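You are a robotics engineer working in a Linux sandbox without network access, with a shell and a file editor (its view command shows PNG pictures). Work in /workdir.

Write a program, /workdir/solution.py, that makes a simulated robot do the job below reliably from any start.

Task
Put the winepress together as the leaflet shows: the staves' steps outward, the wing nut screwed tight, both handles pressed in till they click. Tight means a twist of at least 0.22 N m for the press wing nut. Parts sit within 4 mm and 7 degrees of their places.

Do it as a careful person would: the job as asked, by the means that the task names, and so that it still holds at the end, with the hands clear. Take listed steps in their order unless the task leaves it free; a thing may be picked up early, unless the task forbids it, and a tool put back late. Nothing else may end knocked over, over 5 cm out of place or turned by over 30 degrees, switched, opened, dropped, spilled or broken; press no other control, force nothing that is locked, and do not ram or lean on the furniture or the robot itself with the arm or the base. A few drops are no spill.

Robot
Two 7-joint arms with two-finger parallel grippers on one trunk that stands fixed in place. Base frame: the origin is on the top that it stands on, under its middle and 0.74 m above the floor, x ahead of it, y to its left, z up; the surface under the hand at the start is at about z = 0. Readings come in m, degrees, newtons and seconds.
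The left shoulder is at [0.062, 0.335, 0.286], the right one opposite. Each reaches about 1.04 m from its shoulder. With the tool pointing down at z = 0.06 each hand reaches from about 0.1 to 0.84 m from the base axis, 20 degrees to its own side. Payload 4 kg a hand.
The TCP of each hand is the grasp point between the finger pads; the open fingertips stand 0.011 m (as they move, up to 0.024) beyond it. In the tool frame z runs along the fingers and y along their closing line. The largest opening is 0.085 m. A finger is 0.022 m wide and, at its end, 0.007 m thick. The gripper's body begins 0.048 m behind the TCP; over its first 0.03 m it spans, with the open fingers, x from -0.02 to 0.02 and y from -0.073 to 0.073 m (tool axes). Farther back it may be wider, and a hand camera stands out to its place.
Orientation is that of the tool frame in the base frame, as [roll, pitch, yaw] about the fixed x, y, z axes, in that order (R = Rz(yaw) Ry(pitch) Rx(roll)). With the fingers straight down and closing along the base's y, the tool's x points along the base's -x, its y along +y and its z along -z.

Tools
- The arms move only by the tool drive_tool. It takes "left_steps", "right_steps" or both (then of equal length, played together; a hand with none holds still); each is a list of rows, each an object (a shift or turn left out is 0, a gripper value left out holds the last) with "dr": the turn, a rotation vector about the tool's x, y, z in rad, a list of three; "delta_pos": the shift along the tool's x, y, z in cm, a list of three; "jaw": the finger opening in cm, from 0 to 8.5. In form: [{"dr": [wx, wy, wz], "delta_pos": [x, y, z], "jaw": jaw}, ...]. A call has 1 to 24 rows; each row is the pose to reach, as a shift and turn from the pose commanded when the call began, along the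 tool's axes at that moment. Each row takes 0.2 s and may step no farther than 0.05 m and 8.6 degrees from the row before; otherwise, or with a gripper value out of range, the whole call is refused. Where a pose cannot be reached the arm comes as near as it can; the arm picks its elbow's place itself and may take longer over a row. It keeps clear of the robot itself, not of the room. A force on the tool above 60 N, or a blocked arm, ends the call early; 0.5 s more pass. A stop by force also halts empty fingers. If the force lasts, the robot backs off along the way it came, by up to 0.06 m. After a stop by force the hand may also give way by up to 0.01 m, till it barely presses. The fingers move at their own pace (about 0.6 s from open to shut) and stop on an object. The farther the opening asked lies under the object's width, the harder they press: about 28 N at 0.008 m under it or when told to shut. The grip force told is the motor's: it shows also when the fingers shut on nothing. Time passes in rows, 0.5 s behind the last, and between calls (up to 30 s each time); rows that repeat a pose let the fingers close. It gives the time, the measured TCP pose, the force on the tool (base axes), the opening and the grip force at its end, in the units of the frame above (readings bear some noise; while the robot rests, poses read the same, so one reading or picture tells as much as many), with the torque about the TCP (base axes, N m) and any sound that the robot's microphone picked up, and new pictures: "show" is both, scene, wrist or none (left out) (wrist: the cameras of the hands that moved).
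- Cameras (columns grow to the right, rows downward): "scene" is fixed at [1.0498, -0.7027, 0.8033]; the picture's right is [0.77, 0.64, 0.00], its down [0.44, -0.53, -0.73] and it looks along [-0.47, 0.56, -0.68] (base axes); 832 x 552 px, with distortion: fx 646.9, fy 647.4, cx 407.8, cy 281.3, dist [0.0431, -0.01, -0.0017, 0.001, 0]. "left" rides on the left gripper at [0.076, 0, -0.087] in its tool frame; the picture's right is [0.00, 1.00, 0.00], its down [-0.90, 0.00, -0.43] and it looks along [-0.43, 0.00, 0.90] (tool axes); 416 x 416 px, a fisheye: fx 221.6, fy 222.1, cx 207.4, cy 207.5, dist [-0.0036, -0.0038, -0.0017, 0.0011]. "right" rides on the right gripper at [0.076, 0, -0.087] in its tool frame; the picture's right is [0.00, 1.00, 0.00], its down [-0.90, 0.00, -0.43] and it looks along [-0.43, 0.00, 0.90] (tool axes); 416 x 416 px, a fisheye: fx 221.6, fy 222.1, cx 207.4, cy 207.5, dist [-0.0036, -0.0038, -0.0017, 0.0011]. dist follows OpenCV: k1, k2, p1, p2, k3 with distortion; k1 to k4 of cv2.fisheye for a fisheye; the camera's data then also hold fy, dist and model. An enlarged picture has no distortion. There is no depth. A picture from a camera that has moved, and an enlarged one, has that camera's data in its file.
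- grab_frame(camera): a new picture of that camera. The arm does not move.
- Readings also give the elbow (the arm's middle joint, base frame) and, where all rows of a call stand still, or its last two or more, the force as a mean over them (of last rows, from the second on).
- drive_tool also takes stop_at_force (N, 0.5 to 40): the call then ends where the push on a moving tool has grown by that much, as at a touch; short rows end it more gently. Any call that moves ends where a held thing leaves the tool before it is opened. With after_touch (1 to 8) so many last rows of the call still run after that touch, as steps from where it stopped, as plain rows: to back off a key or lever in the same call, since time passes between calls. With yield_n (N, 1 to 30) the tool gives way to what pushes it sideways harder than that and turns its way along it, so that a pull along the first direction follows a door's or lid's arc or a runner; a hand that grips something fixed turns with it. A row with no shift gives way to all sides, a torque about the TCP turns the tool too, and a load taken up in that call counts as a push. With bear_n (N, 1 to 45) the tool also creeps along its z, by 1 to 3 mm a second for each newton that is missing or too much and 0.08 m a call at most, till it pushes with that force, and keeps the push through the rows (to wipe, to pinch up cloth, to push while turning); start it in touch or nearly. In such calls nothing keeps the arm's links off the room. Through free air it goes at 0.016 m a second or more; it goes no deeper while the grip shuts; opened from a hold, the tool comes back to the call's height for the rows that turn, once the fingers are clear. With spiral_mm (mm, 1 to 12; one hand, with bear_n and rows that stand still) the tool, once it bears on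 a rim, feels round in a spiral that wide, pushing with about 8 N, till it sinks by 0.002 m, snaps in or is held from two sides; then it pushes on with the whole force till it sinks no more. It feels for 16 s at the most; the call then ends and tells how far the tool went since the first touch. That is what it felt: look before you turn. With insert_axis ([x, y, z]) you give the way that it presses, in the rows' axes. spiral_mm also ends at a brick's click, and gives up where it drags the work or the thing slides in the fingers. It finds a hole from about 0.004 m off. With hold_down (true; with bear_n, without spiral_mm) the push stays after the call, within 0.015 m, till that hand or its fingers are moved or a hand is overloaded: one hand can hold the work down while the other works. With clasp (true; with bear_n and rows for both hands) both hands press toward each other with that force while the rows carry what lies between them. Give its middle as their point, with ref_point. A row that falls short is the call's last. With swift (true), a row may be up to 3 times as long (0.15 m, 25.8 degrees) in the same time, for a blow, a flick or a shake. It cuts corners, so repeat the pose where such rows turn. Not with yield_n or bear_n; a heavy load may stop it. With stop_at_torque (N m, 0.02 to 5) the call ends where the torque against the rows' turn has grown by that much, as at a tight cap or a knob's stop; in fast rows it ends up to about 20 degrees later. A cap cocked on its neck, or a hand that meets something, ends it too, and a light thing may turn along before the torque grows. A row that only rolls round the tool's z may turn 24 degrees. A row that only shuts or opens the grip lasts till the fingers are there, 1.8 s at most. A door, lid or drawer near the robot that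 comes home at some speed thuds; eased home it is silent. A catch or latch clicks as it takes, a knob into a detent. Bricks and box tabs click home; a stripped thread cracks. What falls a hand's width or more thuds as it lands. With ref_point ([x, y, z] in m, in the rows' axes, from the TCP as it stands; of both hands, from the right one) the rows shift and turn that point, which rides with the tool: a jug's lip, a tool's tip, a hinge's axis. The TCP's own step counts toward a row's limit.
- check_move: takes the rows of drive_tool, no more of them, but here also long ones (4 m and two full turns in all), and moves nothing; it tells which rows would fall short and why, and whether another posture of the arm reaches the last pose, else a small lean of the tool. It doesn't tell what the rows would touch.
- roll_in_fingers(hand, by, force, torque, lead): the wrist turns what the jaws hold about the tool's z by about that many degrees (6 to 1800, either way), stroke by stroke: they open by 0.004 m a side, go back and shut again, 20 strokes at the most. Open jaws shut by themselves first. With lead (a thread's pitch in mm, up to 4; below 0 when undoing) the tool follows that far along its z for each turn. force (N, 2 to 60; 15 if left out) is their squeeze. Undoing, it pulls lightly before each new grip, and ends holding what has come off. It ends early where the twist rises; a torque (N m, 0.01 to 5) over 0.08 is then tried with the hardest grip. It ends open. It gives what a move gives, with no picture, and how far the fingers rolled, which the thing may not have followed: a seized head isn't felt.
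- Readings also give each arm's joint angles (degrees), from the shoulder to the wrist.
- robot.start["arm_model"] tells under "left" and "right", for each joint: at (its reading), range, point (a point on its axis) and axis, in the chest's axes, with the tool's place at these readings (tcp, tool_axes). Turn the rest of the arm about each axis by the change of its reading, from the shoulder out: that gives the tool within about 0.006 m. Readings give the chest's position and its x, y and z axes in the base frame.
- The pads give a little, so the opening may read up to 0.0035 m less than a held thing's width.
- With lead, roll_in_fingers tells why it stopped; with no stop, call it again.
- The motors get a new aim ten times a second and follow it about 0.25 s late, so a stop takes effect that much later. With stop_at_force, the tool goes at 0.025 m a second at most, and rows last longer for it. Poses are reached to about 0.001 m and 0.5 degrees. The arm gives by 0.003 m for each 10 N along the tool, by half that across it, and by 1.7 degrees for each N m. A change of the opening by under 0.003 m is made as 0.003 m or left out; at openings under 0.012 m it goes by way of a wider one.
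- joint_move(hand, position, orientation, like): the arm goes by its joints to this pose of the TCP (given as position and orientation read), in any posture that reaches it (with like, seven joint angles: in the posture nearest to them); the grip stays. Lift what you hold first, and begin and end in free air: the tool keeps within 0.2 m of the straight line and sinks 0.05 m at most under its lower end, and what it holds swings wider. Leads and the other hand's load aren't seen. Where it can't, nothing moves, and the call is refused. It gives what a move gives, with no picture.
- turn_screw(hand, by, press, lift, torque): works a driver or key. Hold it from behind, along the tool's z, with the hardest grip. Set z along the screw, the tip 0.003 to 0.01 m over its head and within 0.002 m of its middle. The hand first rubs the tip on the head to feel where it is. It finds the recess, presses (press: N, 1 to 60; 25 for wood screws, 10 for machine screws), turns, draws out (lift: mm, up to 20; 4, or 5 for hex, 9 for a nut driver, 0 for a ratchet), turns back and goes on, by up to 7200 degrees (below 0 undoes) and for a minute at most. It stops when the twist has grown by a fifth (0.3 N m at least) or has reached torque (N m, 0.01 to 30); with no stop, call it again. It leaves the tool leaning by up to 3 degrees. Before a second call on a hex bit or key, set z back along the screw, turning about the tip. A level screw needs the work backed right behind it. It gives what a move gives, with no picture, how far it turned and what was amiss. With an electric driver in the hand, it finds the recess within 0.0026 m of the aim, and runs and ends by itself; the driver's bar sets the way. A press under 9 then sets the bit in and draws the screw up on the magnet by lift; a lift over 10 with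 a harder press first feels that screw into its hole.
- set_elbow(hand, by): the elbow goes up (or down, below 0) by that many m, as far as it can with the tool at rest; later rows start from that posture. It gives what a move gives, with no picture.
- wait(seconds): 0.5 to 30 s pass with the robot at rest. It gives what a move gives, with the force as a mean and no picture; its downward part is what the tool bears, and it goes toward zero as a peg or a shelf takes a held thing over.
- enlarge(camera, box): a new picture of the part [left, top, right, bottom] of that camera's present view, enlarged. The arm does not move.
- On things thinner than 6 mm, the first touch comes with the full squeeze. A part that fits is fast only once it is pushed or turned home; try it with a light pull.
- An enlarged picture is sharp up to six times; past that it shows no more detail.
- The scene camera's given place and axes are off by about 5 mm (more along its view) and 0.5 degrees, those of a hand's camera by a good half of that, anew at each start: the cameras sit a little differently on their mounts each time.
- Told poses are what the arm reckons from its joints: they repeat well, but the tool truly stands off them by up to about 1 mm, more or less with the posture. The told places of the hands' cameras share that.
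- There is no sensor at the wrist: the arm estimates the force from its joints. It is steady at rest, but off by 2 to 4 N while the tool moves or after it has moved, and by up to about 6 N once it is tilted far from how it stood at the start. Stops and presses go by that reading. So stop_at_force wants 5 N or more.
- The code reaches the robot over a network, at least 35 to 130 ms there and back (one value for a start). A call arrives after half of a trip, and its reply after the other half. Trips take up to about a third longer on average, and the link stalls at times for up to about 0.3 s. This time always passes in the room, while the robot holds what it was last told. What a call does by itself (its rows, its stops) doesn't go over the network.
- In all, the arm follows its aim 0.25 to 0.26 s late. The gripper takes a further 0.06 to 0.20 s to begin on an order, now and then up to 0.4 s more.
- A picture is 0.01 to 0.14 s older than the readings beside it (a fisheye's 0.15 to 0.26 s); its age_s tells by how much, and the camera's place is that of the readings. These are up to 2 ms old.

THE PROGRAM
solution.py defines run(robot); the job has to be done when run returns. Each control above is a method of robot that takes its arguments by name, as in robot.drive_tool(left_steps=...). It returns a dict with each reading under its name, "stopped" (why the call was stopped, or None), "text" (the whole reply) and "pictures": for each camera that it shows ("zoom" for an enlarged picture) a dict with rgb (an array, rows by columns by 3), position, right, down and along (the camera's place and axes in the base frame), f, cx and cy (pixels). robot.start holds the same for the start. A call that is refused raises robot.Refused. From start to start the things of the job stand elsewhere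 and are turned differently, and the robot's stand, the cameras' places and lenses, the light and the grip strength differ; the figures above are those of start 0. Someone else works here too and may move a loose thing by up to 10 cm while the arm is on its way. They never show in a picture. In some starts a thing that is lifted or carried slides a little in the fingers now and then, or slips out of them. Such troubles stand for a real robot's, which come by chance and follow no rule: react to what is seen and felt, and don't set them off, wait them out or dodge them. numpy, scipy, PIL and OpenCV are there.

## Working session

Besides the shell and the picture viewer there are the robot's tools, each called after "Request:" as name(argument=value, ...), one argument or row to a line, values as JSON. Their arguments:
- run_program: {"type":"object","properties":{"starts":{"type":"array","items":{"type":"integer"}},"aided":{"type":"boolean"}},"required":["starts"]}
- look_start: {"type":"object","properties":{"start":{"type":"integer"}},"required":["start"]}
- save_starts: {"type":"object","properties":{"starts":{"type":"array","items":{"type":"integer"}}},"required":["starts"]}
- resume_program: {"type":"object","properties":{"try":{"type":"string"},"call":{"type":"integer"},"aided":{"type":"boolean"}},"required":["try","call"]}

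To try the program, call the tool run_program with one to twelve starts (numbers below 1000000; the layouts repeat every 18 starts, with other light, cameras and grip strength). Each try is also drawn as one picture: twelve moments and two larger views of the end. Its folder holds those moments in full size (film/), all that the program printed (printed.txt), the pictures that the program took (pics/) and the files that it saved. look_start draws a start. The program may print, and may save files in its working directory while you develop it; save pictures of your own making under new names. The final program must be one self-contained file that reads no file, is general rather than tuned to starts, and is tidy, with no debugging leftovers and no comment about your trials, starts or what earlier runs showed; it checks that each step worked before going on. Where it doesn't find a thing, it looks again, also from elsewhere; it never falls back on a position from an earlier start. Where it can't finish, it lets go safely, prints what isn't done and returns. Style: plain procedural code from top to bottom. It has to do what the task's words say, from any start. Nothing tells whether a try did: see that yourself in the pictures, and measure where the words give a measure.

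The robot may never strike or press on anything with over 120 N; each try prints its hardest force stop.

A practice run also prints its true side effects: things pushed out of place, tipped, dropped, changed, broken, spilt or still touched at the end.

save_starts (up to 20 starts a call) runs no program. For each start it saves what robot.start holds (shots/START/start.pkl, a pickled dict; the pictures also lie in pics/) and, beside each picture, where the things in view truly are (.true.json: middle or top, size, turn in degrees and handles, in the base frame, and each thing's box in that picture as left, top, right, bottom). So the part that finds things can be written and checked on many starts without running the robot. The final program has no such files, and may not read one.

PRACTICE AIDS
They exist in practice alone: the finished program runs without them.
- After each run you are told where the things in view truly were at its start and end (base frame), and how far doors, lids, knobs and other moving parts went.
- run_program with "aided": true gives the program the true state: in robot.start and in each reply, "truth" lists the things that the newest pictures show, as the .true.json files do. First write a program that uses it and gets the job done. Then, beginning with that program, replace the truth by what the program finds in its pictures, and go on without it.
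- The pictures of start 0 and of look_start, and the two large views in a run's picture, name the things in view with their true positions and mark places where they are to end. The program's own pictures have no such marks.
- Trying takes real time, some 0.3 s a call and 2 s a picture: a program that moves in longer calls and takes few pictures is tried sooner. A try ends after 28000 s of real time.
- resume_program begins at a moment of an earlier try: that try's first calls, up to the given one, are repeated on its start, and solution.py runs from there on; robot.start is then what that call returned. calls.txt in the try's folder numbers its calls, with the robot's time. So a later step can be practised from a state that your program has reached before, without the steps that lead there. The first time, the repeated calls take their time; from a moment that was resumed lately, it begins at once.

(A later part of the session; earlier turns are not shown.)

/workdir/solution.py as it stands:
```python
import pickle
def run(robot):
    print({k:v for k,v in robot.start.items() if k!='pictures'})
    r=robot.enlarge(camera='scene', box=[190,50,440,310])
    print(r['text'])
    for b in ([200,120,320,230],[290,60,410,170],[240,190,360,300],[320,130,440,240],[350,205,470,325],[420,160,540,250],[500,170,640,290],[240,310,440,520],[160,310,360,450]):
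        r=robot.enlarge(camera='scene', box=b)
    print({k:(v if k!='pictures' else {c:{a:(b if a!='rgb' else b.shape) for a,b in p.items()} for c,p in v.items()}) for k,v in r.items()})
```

View /workdir/pics/mont0.png

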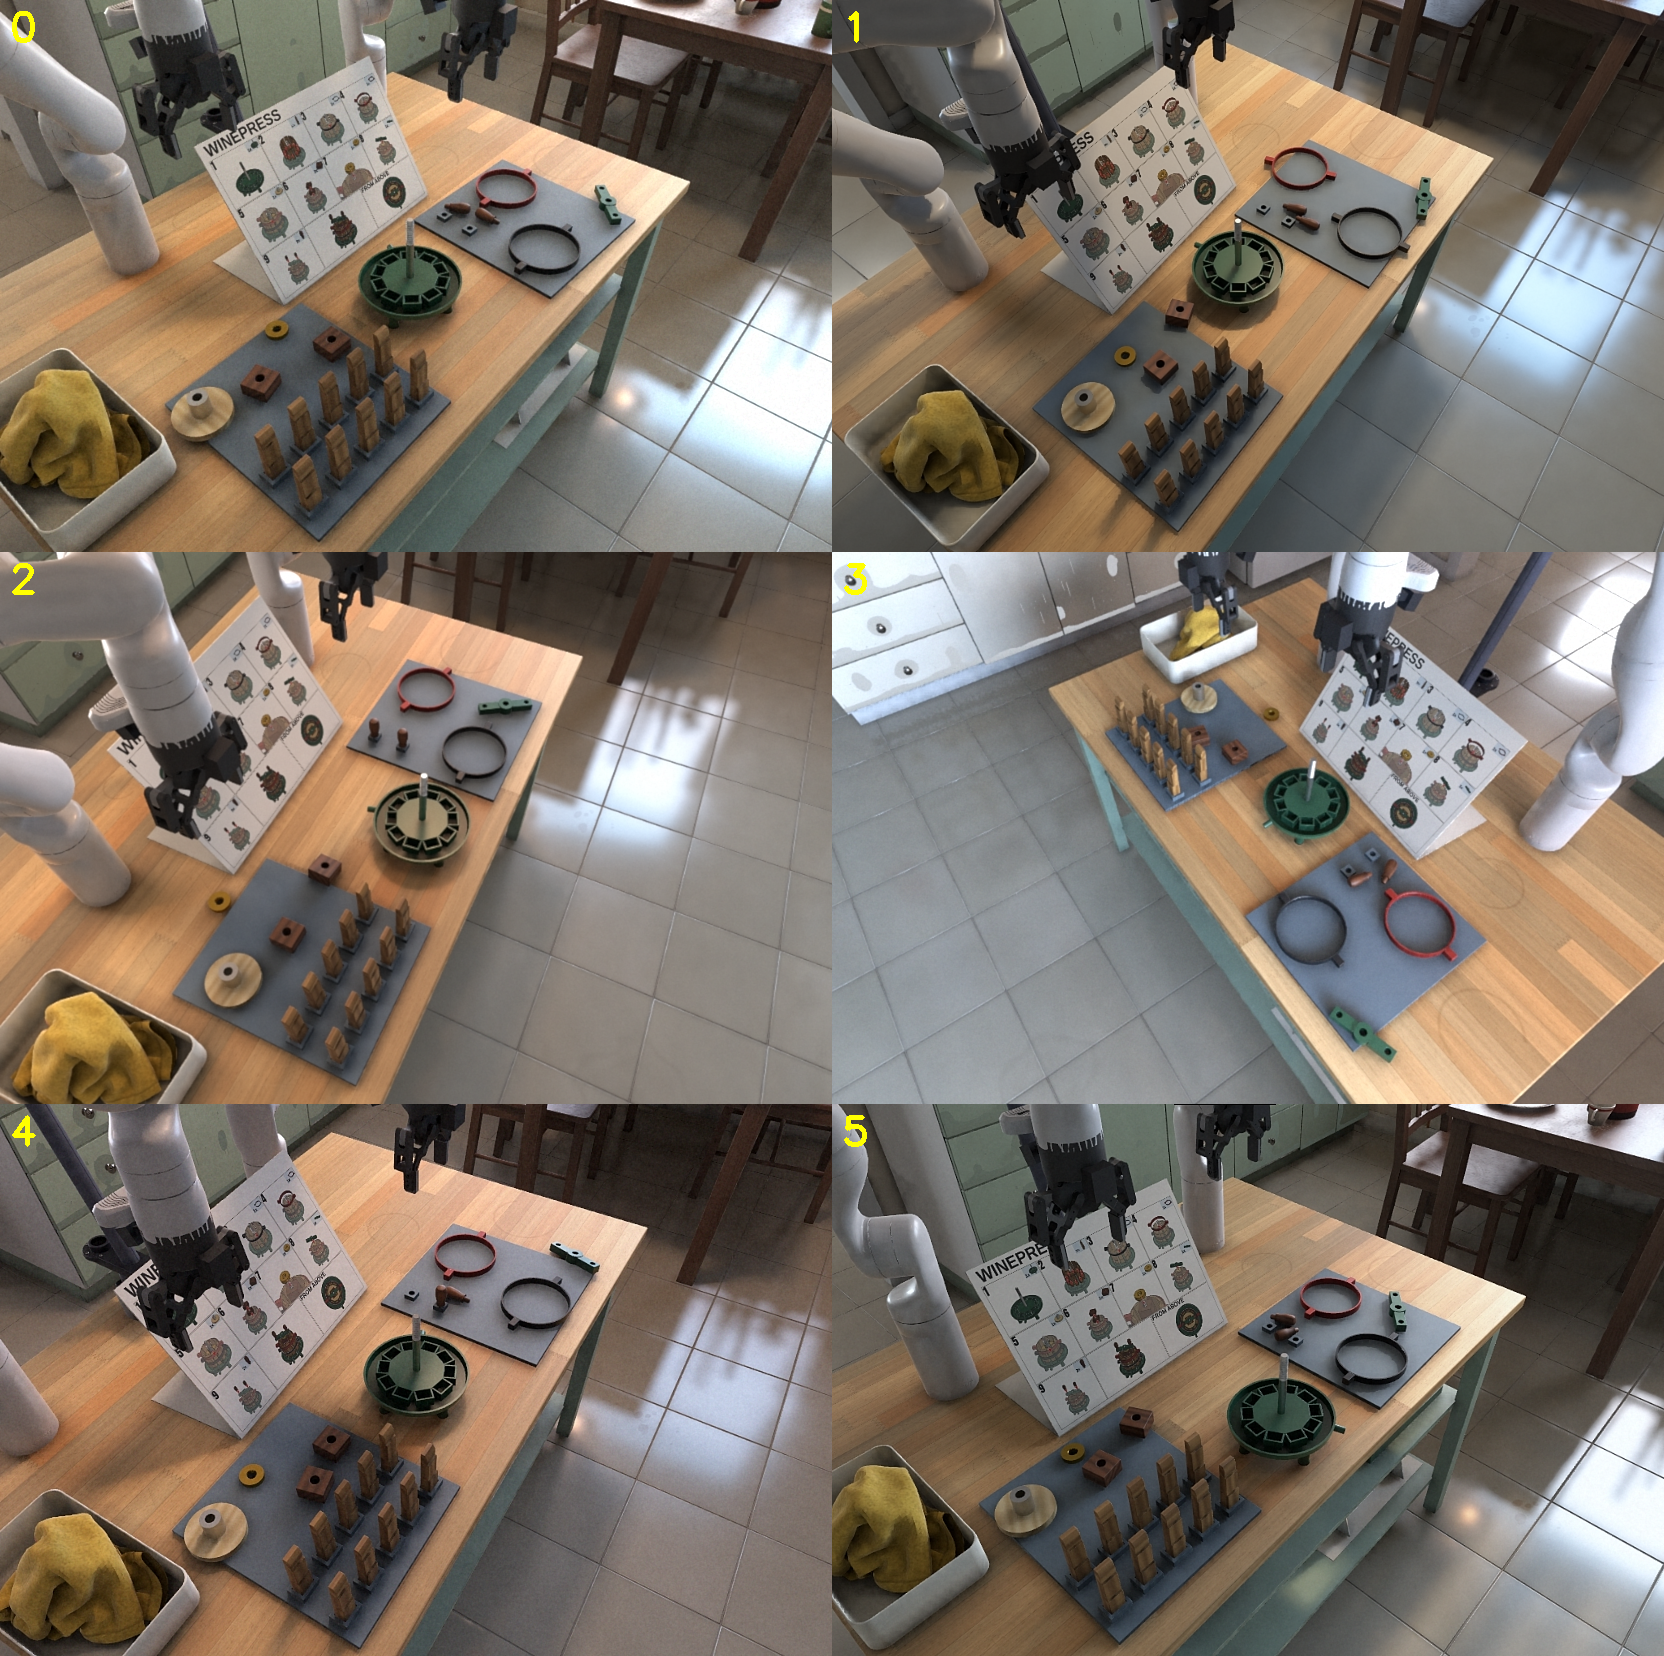

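View /workdir/pics/mont1.png

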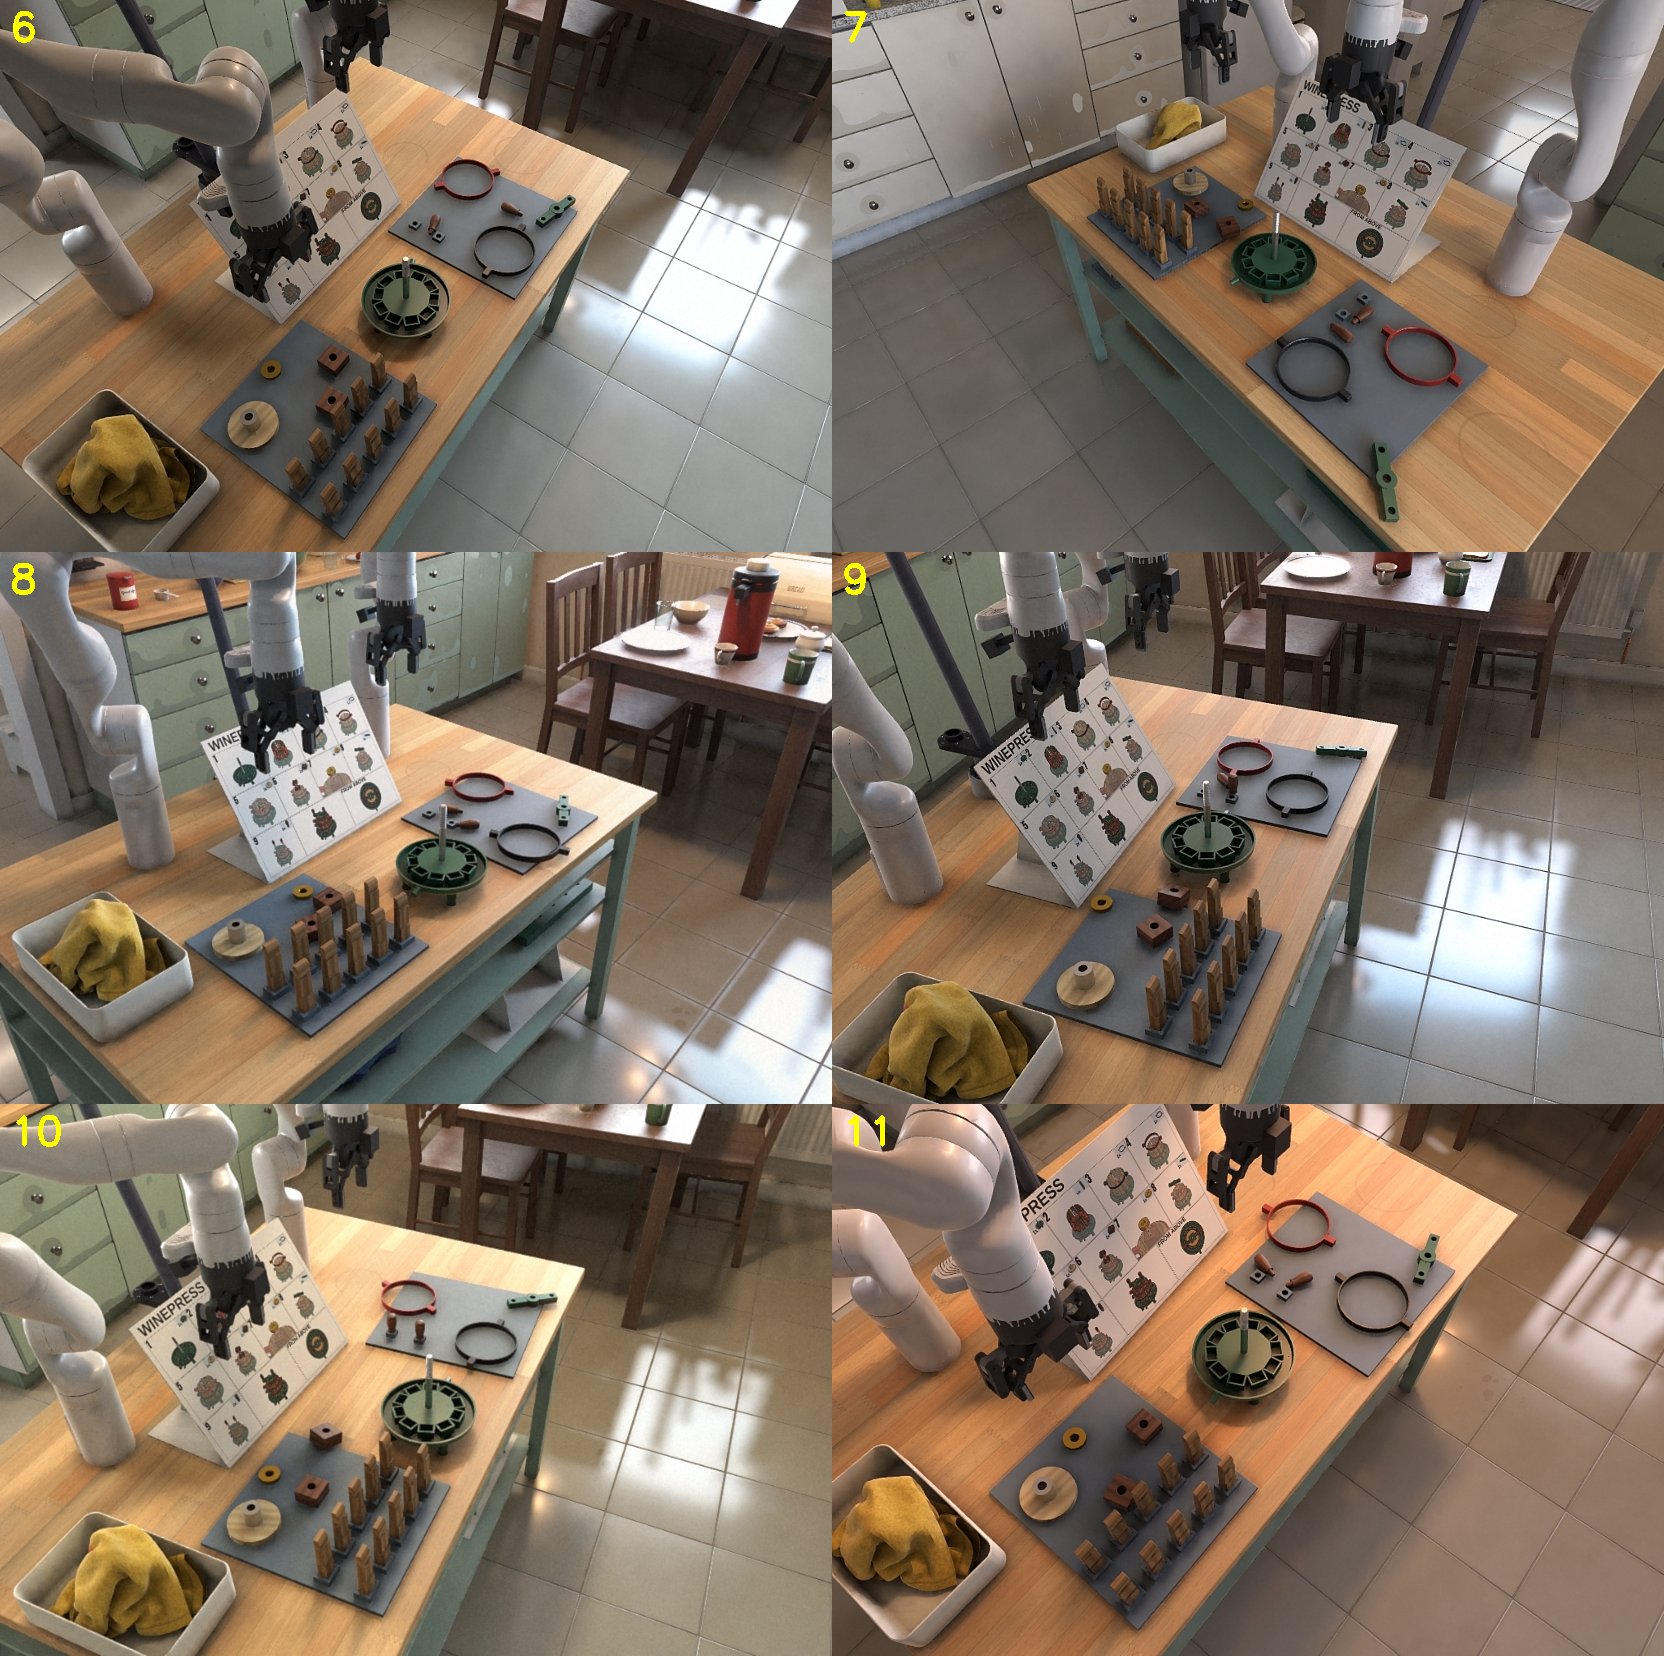

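View /workdir/pics/mont2.png

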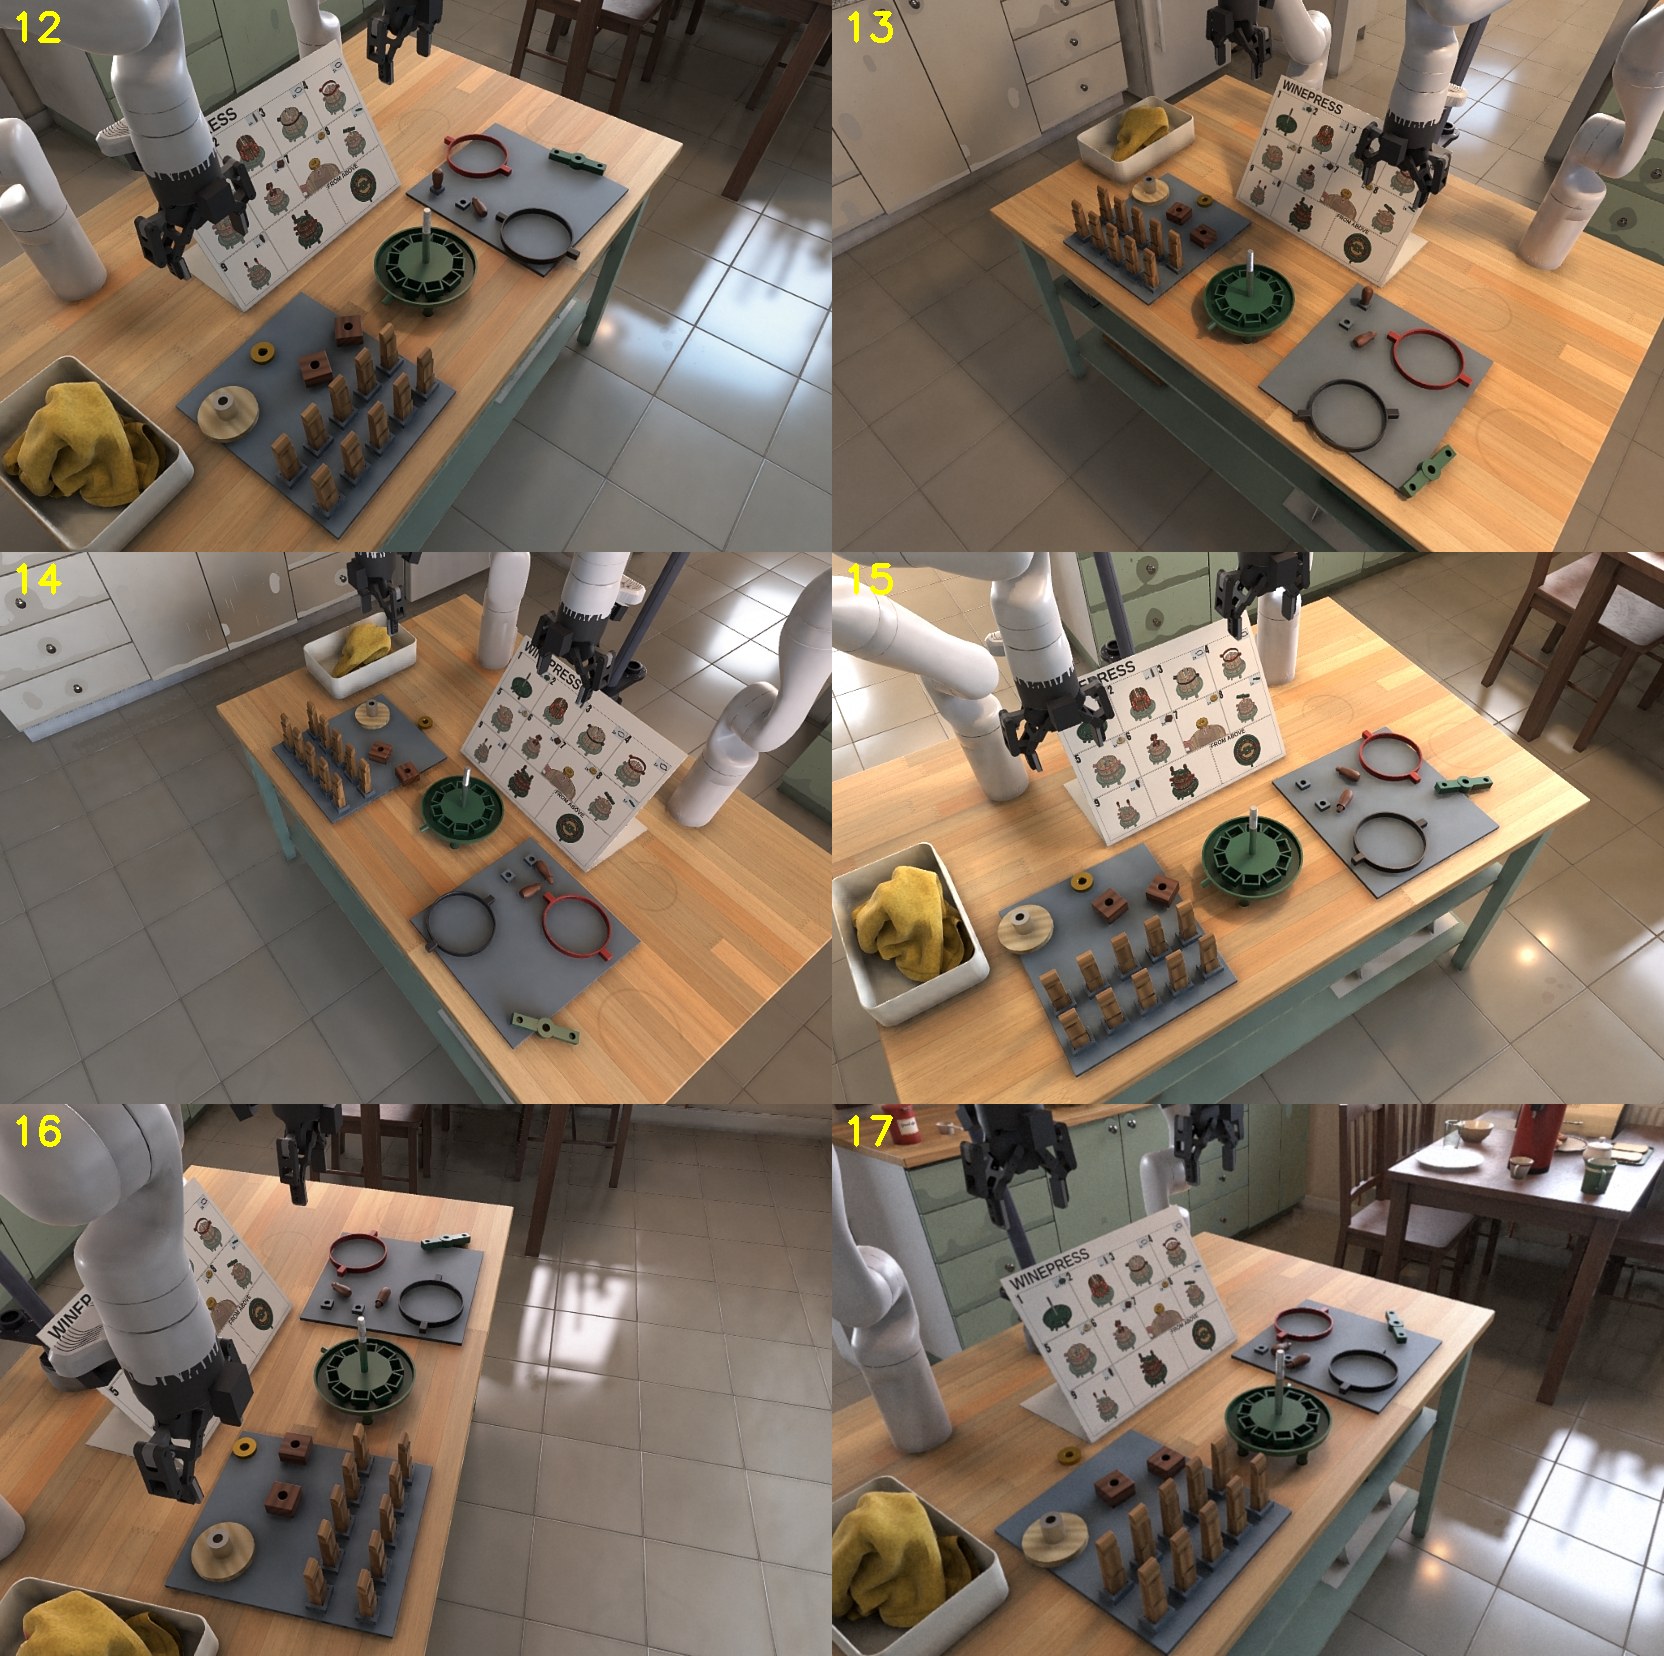

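```bash
cd /workdir; python3 -c "
import json
for i in range(18):
    d={}
    for c in ['scene','left','right']:
        for t in json.load(open(f'shots/{i}/pics/000_{c}.true.json'))['things']:
            d[(t['name'],tuple(t['centre']))]=t
    st=[t for t in d.values() if t['name']=='oak stave']
    print(i,'staves',len(st),sorted(set(t['centre'][0] for t in st)),sorted(set(t['centre'][1] for t in st)),set(t['yaw'] for t in st))
    print('   ','; '.join('%s %s %d'%(t['name'].split()[-1] if 'hoop' not in t['name'] else t['name'],t['centre'][:2],t['yaw'])+(str(t['size']) if i==0 or t['name'] not in ('winepress stand','press plate','press block','thrust collar','wide hoop') else '') for t in d.values() if t['name']!='oak stave'))
"
```

```text
0 staves 10 [0.615, 0.685] [-0.467, -0.411, -0.355, -0.299, -0.243] {0.0}
    stand [0.525, -0.076] -119[0.18, 0.197, 0.176]; plate [0.459, -0.47] -175[0.088, 0.088, 0.045]; block [0.487, -0.382] 106[0.044, 0.044, 0.025]; block [0.515, -0.257] 90[0.044, 0.044, 0.025]; collar [0.417, -0.289] 126[0.038, 0.038, 0.009]; wide hoop [0.651, 0.173] 87[0.174, 0.133, 0.014]
1 staves 10 [0.615, 0.685] [-0.417, -0.361, -0.305, -0.249, -0.193] {0.0}
    stand [0.5, -0.012] -89; plate [0.475, -0.387] 90; block [0.525, -0.258] -92; block [0.476, -0.151] 116; collar [0.456, -0.278] 126; wide hoop [0.659, 0.244] 5
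2 staves 10 [0.515, 0.585] [-0.417, -0.361, -0.305, -0.249, -0.193] {0.0}
    stand [0.521, 0.005] -84; plate [0.375, -0.387] 90; block [0.415, -0.285] 90; block [0.408, -0.147] -92; collar [0.268, -0.276] -81; wide hoop [0.549, 0.231] 89
3 staves 10 [0.565, 0.635] [-0.417, -0.361, -0.305, -0.249, -0.193] {0.0}
    stand [0.442, 0.008] 87; plate [0.433, -0.407] 33; block [0.508, -0.295] -16; block [0.465, -0.207] 90; collar [0.313, -0.268] 170; wide hoop [0.597, 0.227] 91
4 staves 10 [0.615, 0.685] [-0.317, -0.261, -0.205, -0.149, -0.093] {0.0}
    stand [0.562, 0.081] -155; plate [0.457, -0.315] 103; block [0.537, -0.181] 104; block [0.515, -0.107] 90; collar [0.439, -0.215] -151; wide hoop [0.66, 0.368] -99
5 staves 10 [0.561, 0.631] [-0.42, -0.364, -0.308, -0.252, -0.196] {0.0}
    stand [0.596, -0.021] 118; plate [0.412, -0.409] 157; block [0.438, -0.284] -167; block [0.403, -0.181] 27; collar [0.372, -0.292] -129; wide hoop [0.599, 0.228] 92
6 staves 10 [0.611, 0.612, 0.613, 0.614, 0.615, 0.681, 0.682, 0.683, 0.684, 0.685] [-0.417, -0.415, -0.361, -0.359, -0.305, -0.303, -0.249, -0.247, -0.193, -0.191] {1.0}
    stand [0.55, -0.019] -152; plate [0.475, -0.389] 91; block [0.566, -0.277] 97; block [0.512, -0.208] 91; collar [0.424, -0.29] -150; wide hoop [0.645, 0.22] 90
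7 staves 10 [0.515, 0.585] [-0.417, -0.361, -0.305, -0.249, -0.193] {0.0}
    stand [0.434, -0.01] 81; plate [0.36, -0.381] -29; block [0.415, -0.285] 90; block [0.406, -0.18] -21; collar [0.313, -0.223] -116; wide hoop [0.545, 0.22] 90
8 staves 10 [0.565, 0.635] [-0.417, -0.361, -0.305, -0.249, -0.193] {0.0}
    stand [0.567, -0.008] 11; plate [0.425, -0.387] 90; block [0.5, -0.283] -18; block [0.465, -0.207] 90; collar [0.4, -0.215] -152; wide hoop [0.625, 0.219] 16
9 staves 10 [0.615, 0.685] [-0.467, -0.411, -0.355, -0.299, -0.243] {0.0}
    stand [0.528, -0.058] -178; plate [0.475, -0.437] 90; block [0.527, -0.298] 155; block [0.52, -0.207] 90; collar [0.406, -0.263] -18; wide hoop [0.629, 0.185] -91
10 staves 10 [0.565, 0.635] [-0.417, -0.361, -0.305, -0.249, -0.193] {0.0}
    stand [0.58, -0.033] -179; plate [0.407, -0.378] 23; block [0.465, -0.285] 90; block [0.422, -0.157] 158; collar [0.374, -0.277] -88; wide hoop [0.6, 0.232] -94
11 staves 10 [0.565, 0.635] [-0.417, -0.361, -0.305, -0.249, -0.193] {0.0}
    stand [0.513, -0.011] 9; plate [0.425, -0.387] 90; block [0.517, -0.312] 15; block [0.465, -0.207] 90; collar [0.387, -0.294] 125; wide hoop [0.615, 0.254] 176
12 staves 10 [0.615, 0.685] [-0.367, -0.311, -0.255, -0.199, -0.143] {0.0}
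    stand [0.552, 0.03] -5; plate [0.475, -0.357] -4; block [0.53, -0.223] 56; block [0.524, -0.136] 135; collar [0.438, -0.249] -172; wide hoop [0.66, 0.242] 179
13 staves 10 [0.615, 0.685] [-0.467, -0.411, -0.355, -0.299, -0.243] {0.0}
    stand [0.609, -0.052] 82; plate [0.482, -0.464] -92; block [0.497, -0.351] -171; block [0.515, -0.257] 90; collar [0.418, -0.344] 68; wide hoop [0.67, 0.232] 132
14 staves 10 [0.615, 0.685] [-0.367, -0.311, -0.255, -0.199, -0.143] {0.0}
    stand [0.495, 0.044] 84; plate [0.465, -0.335] 144; block [0.525, -0.212] 123; block [0.513, -0.12] -98; collar [0.367, -0.241] -177; wide hoop [0.651, 0.244] 3
15 staves 10 [0.565, 0.635] [-0.417, -0.361, -0.305, -0.249, -0.193] {0.0}
    stand [0.503, -0.034] 1; plate [0.408, -0.417] -105; block [0.447, -0.28] 106; block [0.468, -0.189] -145; collar [0.371, -0.299] -117; wide hoop [0.595, 0.22] 90
16 staves 10 [0.565, 0.635] [-0.317, -0.261, -0.205, -0.149, -0.093] {0.0}
    stand [0.516, 0.078] -118; plate [0.408, -0.282] -41; block [0.465, -0.185] 90; block [0.451, -0.09] -178; collar [0.366, -0.103] 54; wide hoop [0.595, 0.32] 90
17 staves 10 [0.565, 0.635] [-0.367, -0.311, -0.255, -0.199, -0.143] {0.0}
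    stand [0.559, 0.026] -157; plate [0.437, -0.358] -140; block [0.439, -0.244] 82; block [0.465, -0.157] 90; collar [0.31, -0.224] 104; wide hoop [0.595, 0.27] 90
```

```bash
cd /workdir; mkdir -p dev
python3 -c "
import pickle,json
s=pickle.load(open('/workdir/shots/0/start.pkl','rb'))
print(s['arm_model']['right'])
for i in range(18):
    for t in json.load(open(f'shots/{i}/pics/000_scene.true.json'))['things']:
        if t['name']!='oak stave' and t['name']!='winepress stand' and (t['tilt'] or t['foot_top_z'][0]!=0.008): print(i,t)
"; cat runs/002_start0/pics/001_zoom.json; python3 -c "import cv2,scipy,numpy;print(cv2.__version__,scipy.__version__,numpy.__version__)"; pip list 2>/dev/null
cat > dev/base.py <<'EOF'
import numpy as np, pickle
from scipy.spatial.transform import Rotation as Rot
S={}
def note(r):
    S['r']=r
    return r
def pose(h):
    r=S['r']; return np.array(r[h+'_position']), Rot.from_euler('xyz',r[h+'_orientation'],degrees=True).as_matrix()
def down(yaw):
    return Rot.from_euler('xyz',[180,0,yaw],degrees=True).as_matrix()
def go(robot,h,p,R,jaw=None,step=0.04,**kw):
    p0,R0=pose(h)
    d=R0.T@(np.array(p)-p0); w=Rot.from_matrix(R0.T@R).as_rotvec()
    n=int(max(1,np.ceil(np.linalg.norm(d)/step),np.ceil(np.linalg.norm(w)/0.145)))
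    rows=[{'delta_pos':(100*d*k/n).tolist(),'dr':(w*k/n).tolist()} for k in range(1,n+1)]
    if jaw is not None:
        for r in rows: r['jaw']=jaw*100
    r=note(robot.drive_tool(**{h+'_steps':rows},**kw))
    p1,R1=pose(h)
    print(h,'t',r['clock'],'err mm',np.round((p1-p)*1000,1),'deg',np.round(np.degrees(Rot.from_matrix(R1@R.T).as_rotvec()),2),r['stopped'],'F',r[h+'_force'],'q',r[h+'_joint angles'])
    return r
EOF
cat dev/base.py > solution.py; cat >> solution.py <<'EOF'
def run(robot):
    note(robot.start)
    log=[]
    def look(h,boxes):
        r=robot.grab_frame(camera=h); log.append(r)
        for b in boxes:
            r=robot.enlarge(camera=h,box=b); log.append(r)
        print([ (t['name'],t['centre'],t['size'],t['yaw'],t['tilt']) for t in r['truth'] if t['name'] not in('oak stave',)])
    r=go(robot,'left',[0.55,0.25,0.15],down(180)); print(r['text'])
    look('left',[[108,58,308,258]])
    go(robot,'left',[0.47,0.16,0.10],down(180))
    look('left',[[148,68,268,188]])
    go(robot,'left',[0.65,0.36,0.10],down(180))
    look('left',[[108,58,308,258]])
    go(robot,'right',[0.58,-0.076,0.25],down(180))
    look('right',[[108,38,308,238]])
    go(robot,'right',[0.58,-0.076,0.25],down(270))
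    go(robot,'right',[0.50,-0.076,0.25],down(359))
    look('right',[[108,38,308,238],[130,130,290,290]])
    pickle.dump(log,open('log.pkl','wb'))
EOF
```

```text
{'at': [110.31, -32.35, 64.58, 101.14, 28.88, 93.52, 132.24], 'range': [[-175.0, 175.0], [-126.0, 126.0], [-175.0, 175.0], [2.0, 145.0], [-175.0, 175.0], [-117.0, 117.0], [-175.0, 175.0]], 'point': [[0.06, -0.33, -0.1283], [0.065, -0.3281, 0.0], [0.1101, -0.4315, 0.1778], [0.1449, -0.5335, 0.3586], [0.2807, -0.376, 0.3746], [0.3517, -0.2977, 0.3812], [0.3515, -0.2973, 0.2137]], 'axis': [[0.0, 0.0, 1.0], [-0.9378, -0.3471, 0.0], [-0.1857, 0.5019, -0.8448], [-0.6674, 0.5665, 0.4833], [-0.6717, -0.7382, -0.0622], [-0.7397, 0.6729, 0.0014], [0.0005, -0.0015, 1.0]], 'slides': [False, False, False, False, False, False, False], 'tcp': [0.3514, -0.2971, 0.0717], 'tool_axes': [[-1.0, 0.0008, 0.0005], [0.0008, 1.0, 0.0015], [-0.0005, 0.0015, -1.0]]}
1 {'name': 'press block', 'centre': [0.476, -0.151, 0.018], 'size': [0.044, 0.044, 0.025], 'yaw': 116.0, 'tilt': 11, 'foot_top_z': [0.0, 0.036], 'box': [333, 298, 362, 328]}
2 {'name': 'press block', 'centre': [0.408, -0.147, 0.017], 'size': [0.044, 0.044, 0.025], 'yaw': -92.0, 'tilt': 12, 'foot_top_z': [0.0, 0.034], 'box': [308, 302, 341, 335]}
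2 {'name': 'thrust collar', 'centre': [0.268, -0.276, 0.005], 'size': [0.038, 0.038, 0.009], 'yaw': -81.0, 'tilt': 0, 'foot_top_z': [0.0, 0.009], 'box': [208, 339, 232, 361]}
3 {'name': 'thrust collar', 'centre': [0.313, -0.268, 0.005], 'size': [0.038, 0.038, 0.009], 'yaw': 170.0, 'tilt': 0, 'foot_top_z': [0.0, 0.009], 'box': [431, 155, 448, 169]}
9 {'name': 'press block', 'centre': [0.52, -0.207, 0.018], 'size': [0.044, 0.044, 0.025], 'yaw': 90.0, 'tilt': 17, 'foot_top_z': [0.0, 0.037], 'box': [325, 331, 358, 358]}
10 {'name': 'press block', 'centre': [0.422, -0.157, 0.019], 'size': [0.044, 0.044, 0.025], 'yaw': 158.0, 'tilt': 14, 'foot_top_z': [0.0, 0.038], 'box': [309, 318, 342, 346]}
14 {'name': 'thrust collar', 'centre': [0.367, -0.241, 0.005], 'size': [0.038, 0.038, 0.009], 'yaw': -177.0, 'tilt': 0, 'foot_top_z': [0.0, 0.009], 'box': [418, 164, 433, 177]}
17 {'name': 'thrust collar', 'centre': [0.31, -0.224, 0.005], 'size': [0.038, 0.038, 0.009], 'yaw': 104.0, 'tilt': 0, 'foot_top_z': [0.0, 0.009], 'box': [225, 342, 250, 362]}
{"position": [1.0498, -0.7027, 0.8033], "right": [0.7701, 0.6379, 0.0], "down": [0.436, -0.5263, -0.73], "along": [-0.4657, 0.5622, -0.6834], "f": 1379.3, "cx": 612.9, "cy": 489.0, "age_s": 0.036}4.12.0 1.16.1 2.3.5
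```

Request:
run_program(
  starts=[0],
  aided=true,
)

```text
start 0: the program ran to its end; ended at 17 s after 17 calls; force stops 0; side effects: none; picture: runs/003_start0/film.png
truly, at the start (base frame, m): winepress stand middle [0.525, -0.076, 0.088], turned -119.0 degrees; oak stave middle [0.685, -0.467, 0.058], turned 0.0 degrees; oak stave middle [0.685, -0.411, 0.058], turned 0.0 degrees; oak stave middle [0.685, -0.355, 0.058], turned 0.0 degrees; oak stave middle [0.685, -0.299, 0.058], turned 0.0 degrees; oak stave middle [0.685, -0.243, 0.058], turned 0.0 degrees; oak stave middle [0.615, -0.467, 0.058], turned 0.0 degrees; oak stave middle [0.615, -0.411, 0.058], turned 0.0 degrees; oak stave middle [0.615, -0.355, 0.058], turned 0.0 degrees; oak stave middle [0.615, -0.299, 0.058], turned 0.0 degrees; oak stave middle [0.615, -0.243, 0.058], turned 0.0 degrees; press plate middle [0.459, -0.47, 0.031], turned -175.0 degrees; press block middle [0.487, -0.382, 0.021], turned 106.0 degrees; press block middle [0.515, -0.257, 0.021], turned 90.0 degrees; thrust collar middle [0.417, -0.289, 0.013], turned 126.0 degrees; wide hoop middle [0.651, 0.173, 0.015], turned 87.0 degrees
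truly, at the end (base frame, m): winepress stand middle [0.525, -0.076, 0.088], turned -119.0 degrees; oak stave middle [0.685, -0.467, 0.058], turned 0.0 degrees; oak stave middle [0.685, -0.411, 0.058], turned 0.0 degrees; oak stave middle [0.685, -0.355, 0.058], turned 0.0 degrees; oak stave middle [0.685, -0.299, 0.058], turned 0.0 degrees; oak stave middle [0.685, -0.243, 0.058], turned 0.0 degrees; oak stave middle [0.615, -0.467, 0.058], turned 0.0 degrees; oak stave middle [0.615, -0.411, 0.058], turned 0.0 degrees; oak stave middle [0.615, -0.355, 0.058], turned 0.0 degrees; oak stave middle [0.615, -0.299, 0.058], turned 0.0 degrees; oak stave middle [0.615, -0.243, 0.058], turned 0.0 degrees; press plate middle [0.459, -0.47, 0.031], turned -175.0 degrees; press block middle [0.487, -0.382, 0.021], turned 106.0 degrees; press block middle [0.515, -0.257, 0.021], turned 90.0 degrees; thrust collar middle [0.417, -0.289, 0.013], turned 126.0 degrees; wide hoop middle [0.651, 0.173, 0.015], turned 87.0 degrees
0.651, 0.173, 0.015], [0.174, 0.133, 0.014], 87.0, 0)]
left t 3.4 err mm [ 0.   0.1 -0.3] deg [ 0.2 -0.1  0.1] None F [0.6, 1.8, 0.7] q [10.1, 34.6, -18.1, 103.4, 14.9, 44.3, 143.9]
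[('winepress stand', [0.525, -0.076, 0.088], [0.18, 0.197, 0.176], -119.0, 0), ('press plate', [0.459, -0.47, 0.031], [0.088, 0.088, 0.045], -175.0, 0), ('press block', [0.487, -0.382, 0.021], [0.044, 0.044, 0.025], 106.0, 0), ('press block', [0.515, -0.257, 0.021], [0.044, 0.044, 0.025], 90.0, 0), ('thrust collar', [0.417, -0.289, 0.013], [0.038, 0.038, 0.009], 126.0, 0), ('wide hoop', [0.651, 0.173, 0.015], [0.174, 0.133, 0.014], 87.0, 0)]
left t 5.5 err mm [-0.1 -0.2 -0.7] deg [-0.2  0.2  0. ] None F [-0.3, 1.3, 0.2] q [-15.2, 51.8, -25.2, 69.4, 21.7, 63.5, 168.8]
[('winepress stand', [0.525, -0.076, 0.088], [0.18, 0.197, 0.176], -119.0, 0), ('press plate', [0.459, -0.47, 0.031], [0.088, 0.088, 0.045], -175.0, 0), ('press block', [0.487, -0.382, 0.021], [0.044, 0.044, 0.025], 106.0, 0), ('press block', [0.515, -0.257, 0.021], [0.044, 0.044, 0.025], 90.0, 0), ('thrust collar', [0.417, -0.289, 0.013], [0.038, 0.038, 0.009], 126.0, 0), ('wide hoop', [0.651, 0.173, 0.015], [0.174, 0.133, 0.014], 87.0, 0)]
right t 12.3 err mm [-0.1 -0.1 -1. ] deg [-0.2  0.2  0. ] None F [-0.9, 1.0, -1.2] q [16.9, 41.4, -19.9, 58.9, 13.2, 81.9, 145.9]
[('winepress stand', [0.525, -0.076, 0.088], [0.18, 0.197, 0.176], -119.0, 0), ('press plate', [0.459, -0.47, 0.031], [0.088, 0.088, 0.045], -175.0, 0), ('press block', [0.487, -0.382, 0.021], [0.044, 0.044, 0.025], 106.0, 0), ('press block', [0.515, -0.257, 0.021], [0.044, 0.044, 0.025], 90.0, 0), ('thrust collar', [0.417, -0.289, 0.013], [0.038, 0.038, 0.009], 126.0, 0), ('wide hoop', [0.651, 0.173, 0.015], [0.174, 0.133, 0.014], 87.0, 0)]
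right t 15.6 err mm [-0.9 -0.1 -0.1] deg [  0.05  -0.22 -29.7 ] None F [0.1, -0.5, -0.1] q [2.5, 73.8, -112.8, 58.7, 87.4, 117.5, 175.2]
right t 16.4 err mm [78.3 -0.6  0. ] deg [   0.28   -0.25 -118.2 ] None F [0.4, 0.3, -0.2] q [2.4, 73.8, -112.7, 59.0, 87.2, 117.5, 175.6]
[('winepress stand', [0.525, -0.076, 0.088], [0.18, 0.197, 0.176], -119.0, 0), ('press plate', [0.459, -0.47, 0.031], [0.088, 0.088, 0.045], -175.0, 0), ('press block', [0.487, -0.382, 0.021], [0.044, 0.044, 0.025], 106.0, 0), ('press block', [0.515, -0.257, 0.021], [0.044, 0.044, 0.025], 90.0, 0), ('thrust collar', [0.417, -0.289, 0.013], [0.038, 0.038, 0.009], 126.0, 0), ('wide hoop', [0.651, 0.173, 0.015], [0.174, 0.133, 0.014], 87.0, 0)]
```

```bash
cd /workdir; cut -c1-700 runs/003_start0/printed.txt | head -24; ls runs/003_start0/pics runs/003_start0; cat runs/003_start0/pics/003_zoom.json runs/003_start0/pics/002_left.json
```

```text
left t 2.0 err mm [-0.2  0.  -0.3] deg [-0.1 -0.   0. ] None F [-0.9, 0.0, 1.4] q [-3.5, 35.9, -20.2, 89.3, 13.7, 57.2, 159.4]
clock: 2.0
left_position: [0.5498, 0.25, 0.1497]
left_orientation: [-179.9, 0.0, -180.0]
left_force: [-0.9, 0.0, 1.4]
left_torque: [-0.04, -0.14, -0.12]
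left_opening: 0.085
left_grasp_force: 0.1
left_joint angles: [-3.5, 35.9, -20.2, 89.3, 13.7, 57.2, 159.4]
left_elbow: [0.3041, 0.3511, 0.6279]
right_position: [0.3515, -0.2972, 0.3573]
right_orientation: [179.9, 0.0, 180.0]
right_force: [-0.2, 0.5, -0.2]
right_torque: [-0.06, -0.01, 0.0]
right_opening: 0.085
right_grasp_force: 0.0
right_joint angles: [110.3, -32.4, 64.6, 101.2, 28.9, 93.5, 132.2]
right_elbow: [0.145, -0.534, 0.644]
left joints allow a turn about the tool's z of: [50.0, -360.0]
chest position: [0.0001, 0.0, 0.2858]
chest axes: [[1.0, 0.0, 0.0], [0.0, 1.0, 0.0], [0.0, 0.0, 1.0]]
[('winepress stand', [0.525, -0.076, 0.088], [0.18, 0.197, 0.176], -119.0, 0), ('press plate', [0.459, -0.47, 0.031], [0.088, 0.088, 0.045], -175.0, 0), ('press block', [0.487, -0.382, 0.021], [0.044, 0.044, 0.025], 106.0, 0), ('press block', [0.515, -0.257, 0.021], [0.044, 0.044, 0.025], 90.0, 0), ('thrust collar', [0.417, -0.289, 0.013], [0.038, 0.038, 0.009], 126.0, 0), ('wide hoop', [0.651, 0.173, 0.015], [0.174, 0.133, 0.014], 87.0, 0)]
left t 3.4 err mm [ 0.   0.1 -0.3] deg [ 0.2 -0.1  0.1] None F [0.6, 1.8, 0.7] q [10.1, 34.6, -18.1, 103.4, 14.9, 44.3, 143.9]
[('winepress stand', [0.525, -0.076, 0.088], [0.18, 0.197, 0.176], -119.0, 0), ('press plate', [0.459, -0.47, 0.031], [0.088, 0.088, 0.045], -175.0, 0), ('press block', [0.487, -0.382, 0.021], [0.044, 0.044, 0.025], 106.0, 0), ('press block', [0.515, -0.257, 0.021], [0.044, 0.044, 0.025], 90.0, 0), ('thrust collar', [0.417, -0.289, 0.013], [0.038, 0.038, 0.009], 126.0, 0), ('wide hoop', [0.651, 0.173, 0.015], [0.174, 0.133, 0.014], 87.0, 0)]
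runs/003_start0:
calls.txt
film
film.png
log.pkl
pics
printed.txt
solution.py

runs/003_start0/pics:
000_left.json
000_left.png
000_right.json
000_right.png
000_scene.json
000_scene.png
002_left.json
002_left.png
003_zoom.json
003_zoom.png
005_left.json
005_left.png
006_zoom.json
006_zoom.png
009_left.json
009_left.png
010_zoom.json
010_zoom.png
013_right.json
013_right.png
014_zoom.json
014_zoom.png
017_right.json
017_right.png
018_zoom.json
018_zoom.png
019_zoom.json
019_zoom.png
{"position": [0.4742, 0.2509, 0.236], "right": [0.0007, 1.0, -0.0007], "down": [0.9028, -0.0004, 0.43], "along": [0.43, -0.001, -0.9028], "f": 352.9, "cx": 206.2, "cy": 319.1, "age_s": 0.202}{"position": [0.474, 0.2508, 0.236], "right": [0.0011, 1.0, -0.0012], "down": [0.903, -0.0005, 0.4297], "along": [0.4297, -0.0016, -0.903], "f": 221.6, "cx": 207.4, "cy": 207.5, "fy": 222.1, "dist": [-0.0036, -0.0038, -0.0017, 0.0011], "model": "fisheye", "age_s": 0.219}
```

```bash
cd /workdir; cat > dev/mont.py <<'EOF'
import sys,cv2,numpy as np
def mont(ims,cols,out,size=None,labels=None):
    if size: ims=[cv2.resize(i,None,fx=size/max(i.shape[:2]),fy=size/max(i.shape[:2]),interpolation=cv2.INTER_CUBIC if size>max(i.shape[:2]) else cv2.INTER_AREA) for i in ims]
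    H=max(i.shape[0] for i in ims);W=max(i.shape[1] for i in ims)
    rows=(len(ims)+cols-1)//cols
    o=np.zeros((rows*H,cols*W,3),np.uint8)
    for k,i in enumerate(ims):
        o[k//cols*H:k//cols*H+i.shape[0],k%cols*W:k%cols*W+i.shape[1]]=i
        if labels: cv2.putText(o,str(labels[k]),(k%cols*W+3,k//cols*H+14),0,0.5,(0,255,255),1)
    cv2.imwrite(out,o)
if __name__=='__main__':
    cols=int(sys.argv[1]); size=int(sys.argv[2])
    mont([cv2.imread(f) for f in sys.argv[3:]],cols,'/workdir/pics/m.png',size,[f.split('/')[-1][:-4] for f in sys.argv[3:]])
EOF
cd runs/003_start0/pics; python3 /workdir/dev/mont.py 3 500 003_zoom.png 005_left.png 006_zoom.png 010_zoom.png 014_zoom.png 017_right.png; cat ../calls.txt
```

```text
1 2.0 s drive_tool
2 2.0 s grab_frame
3 2.1 s enlarge
4 3.4 s drive_tool
5 3.5 s grab_frame
6 3.5 s enlarge
7 5.5 s drive_tool
8 5.5 s grab_frame
9 5.6 s enlarge
10 12.3 s drive_tool
11 12.4 s grab_frame
12 12.4 s enlarge
13 15.6 s drive_tool
14 16.4 s drive_tool
15 16.4 s grab_frame
16 16.5 s enlarge
17 16.6 s enlarge
```

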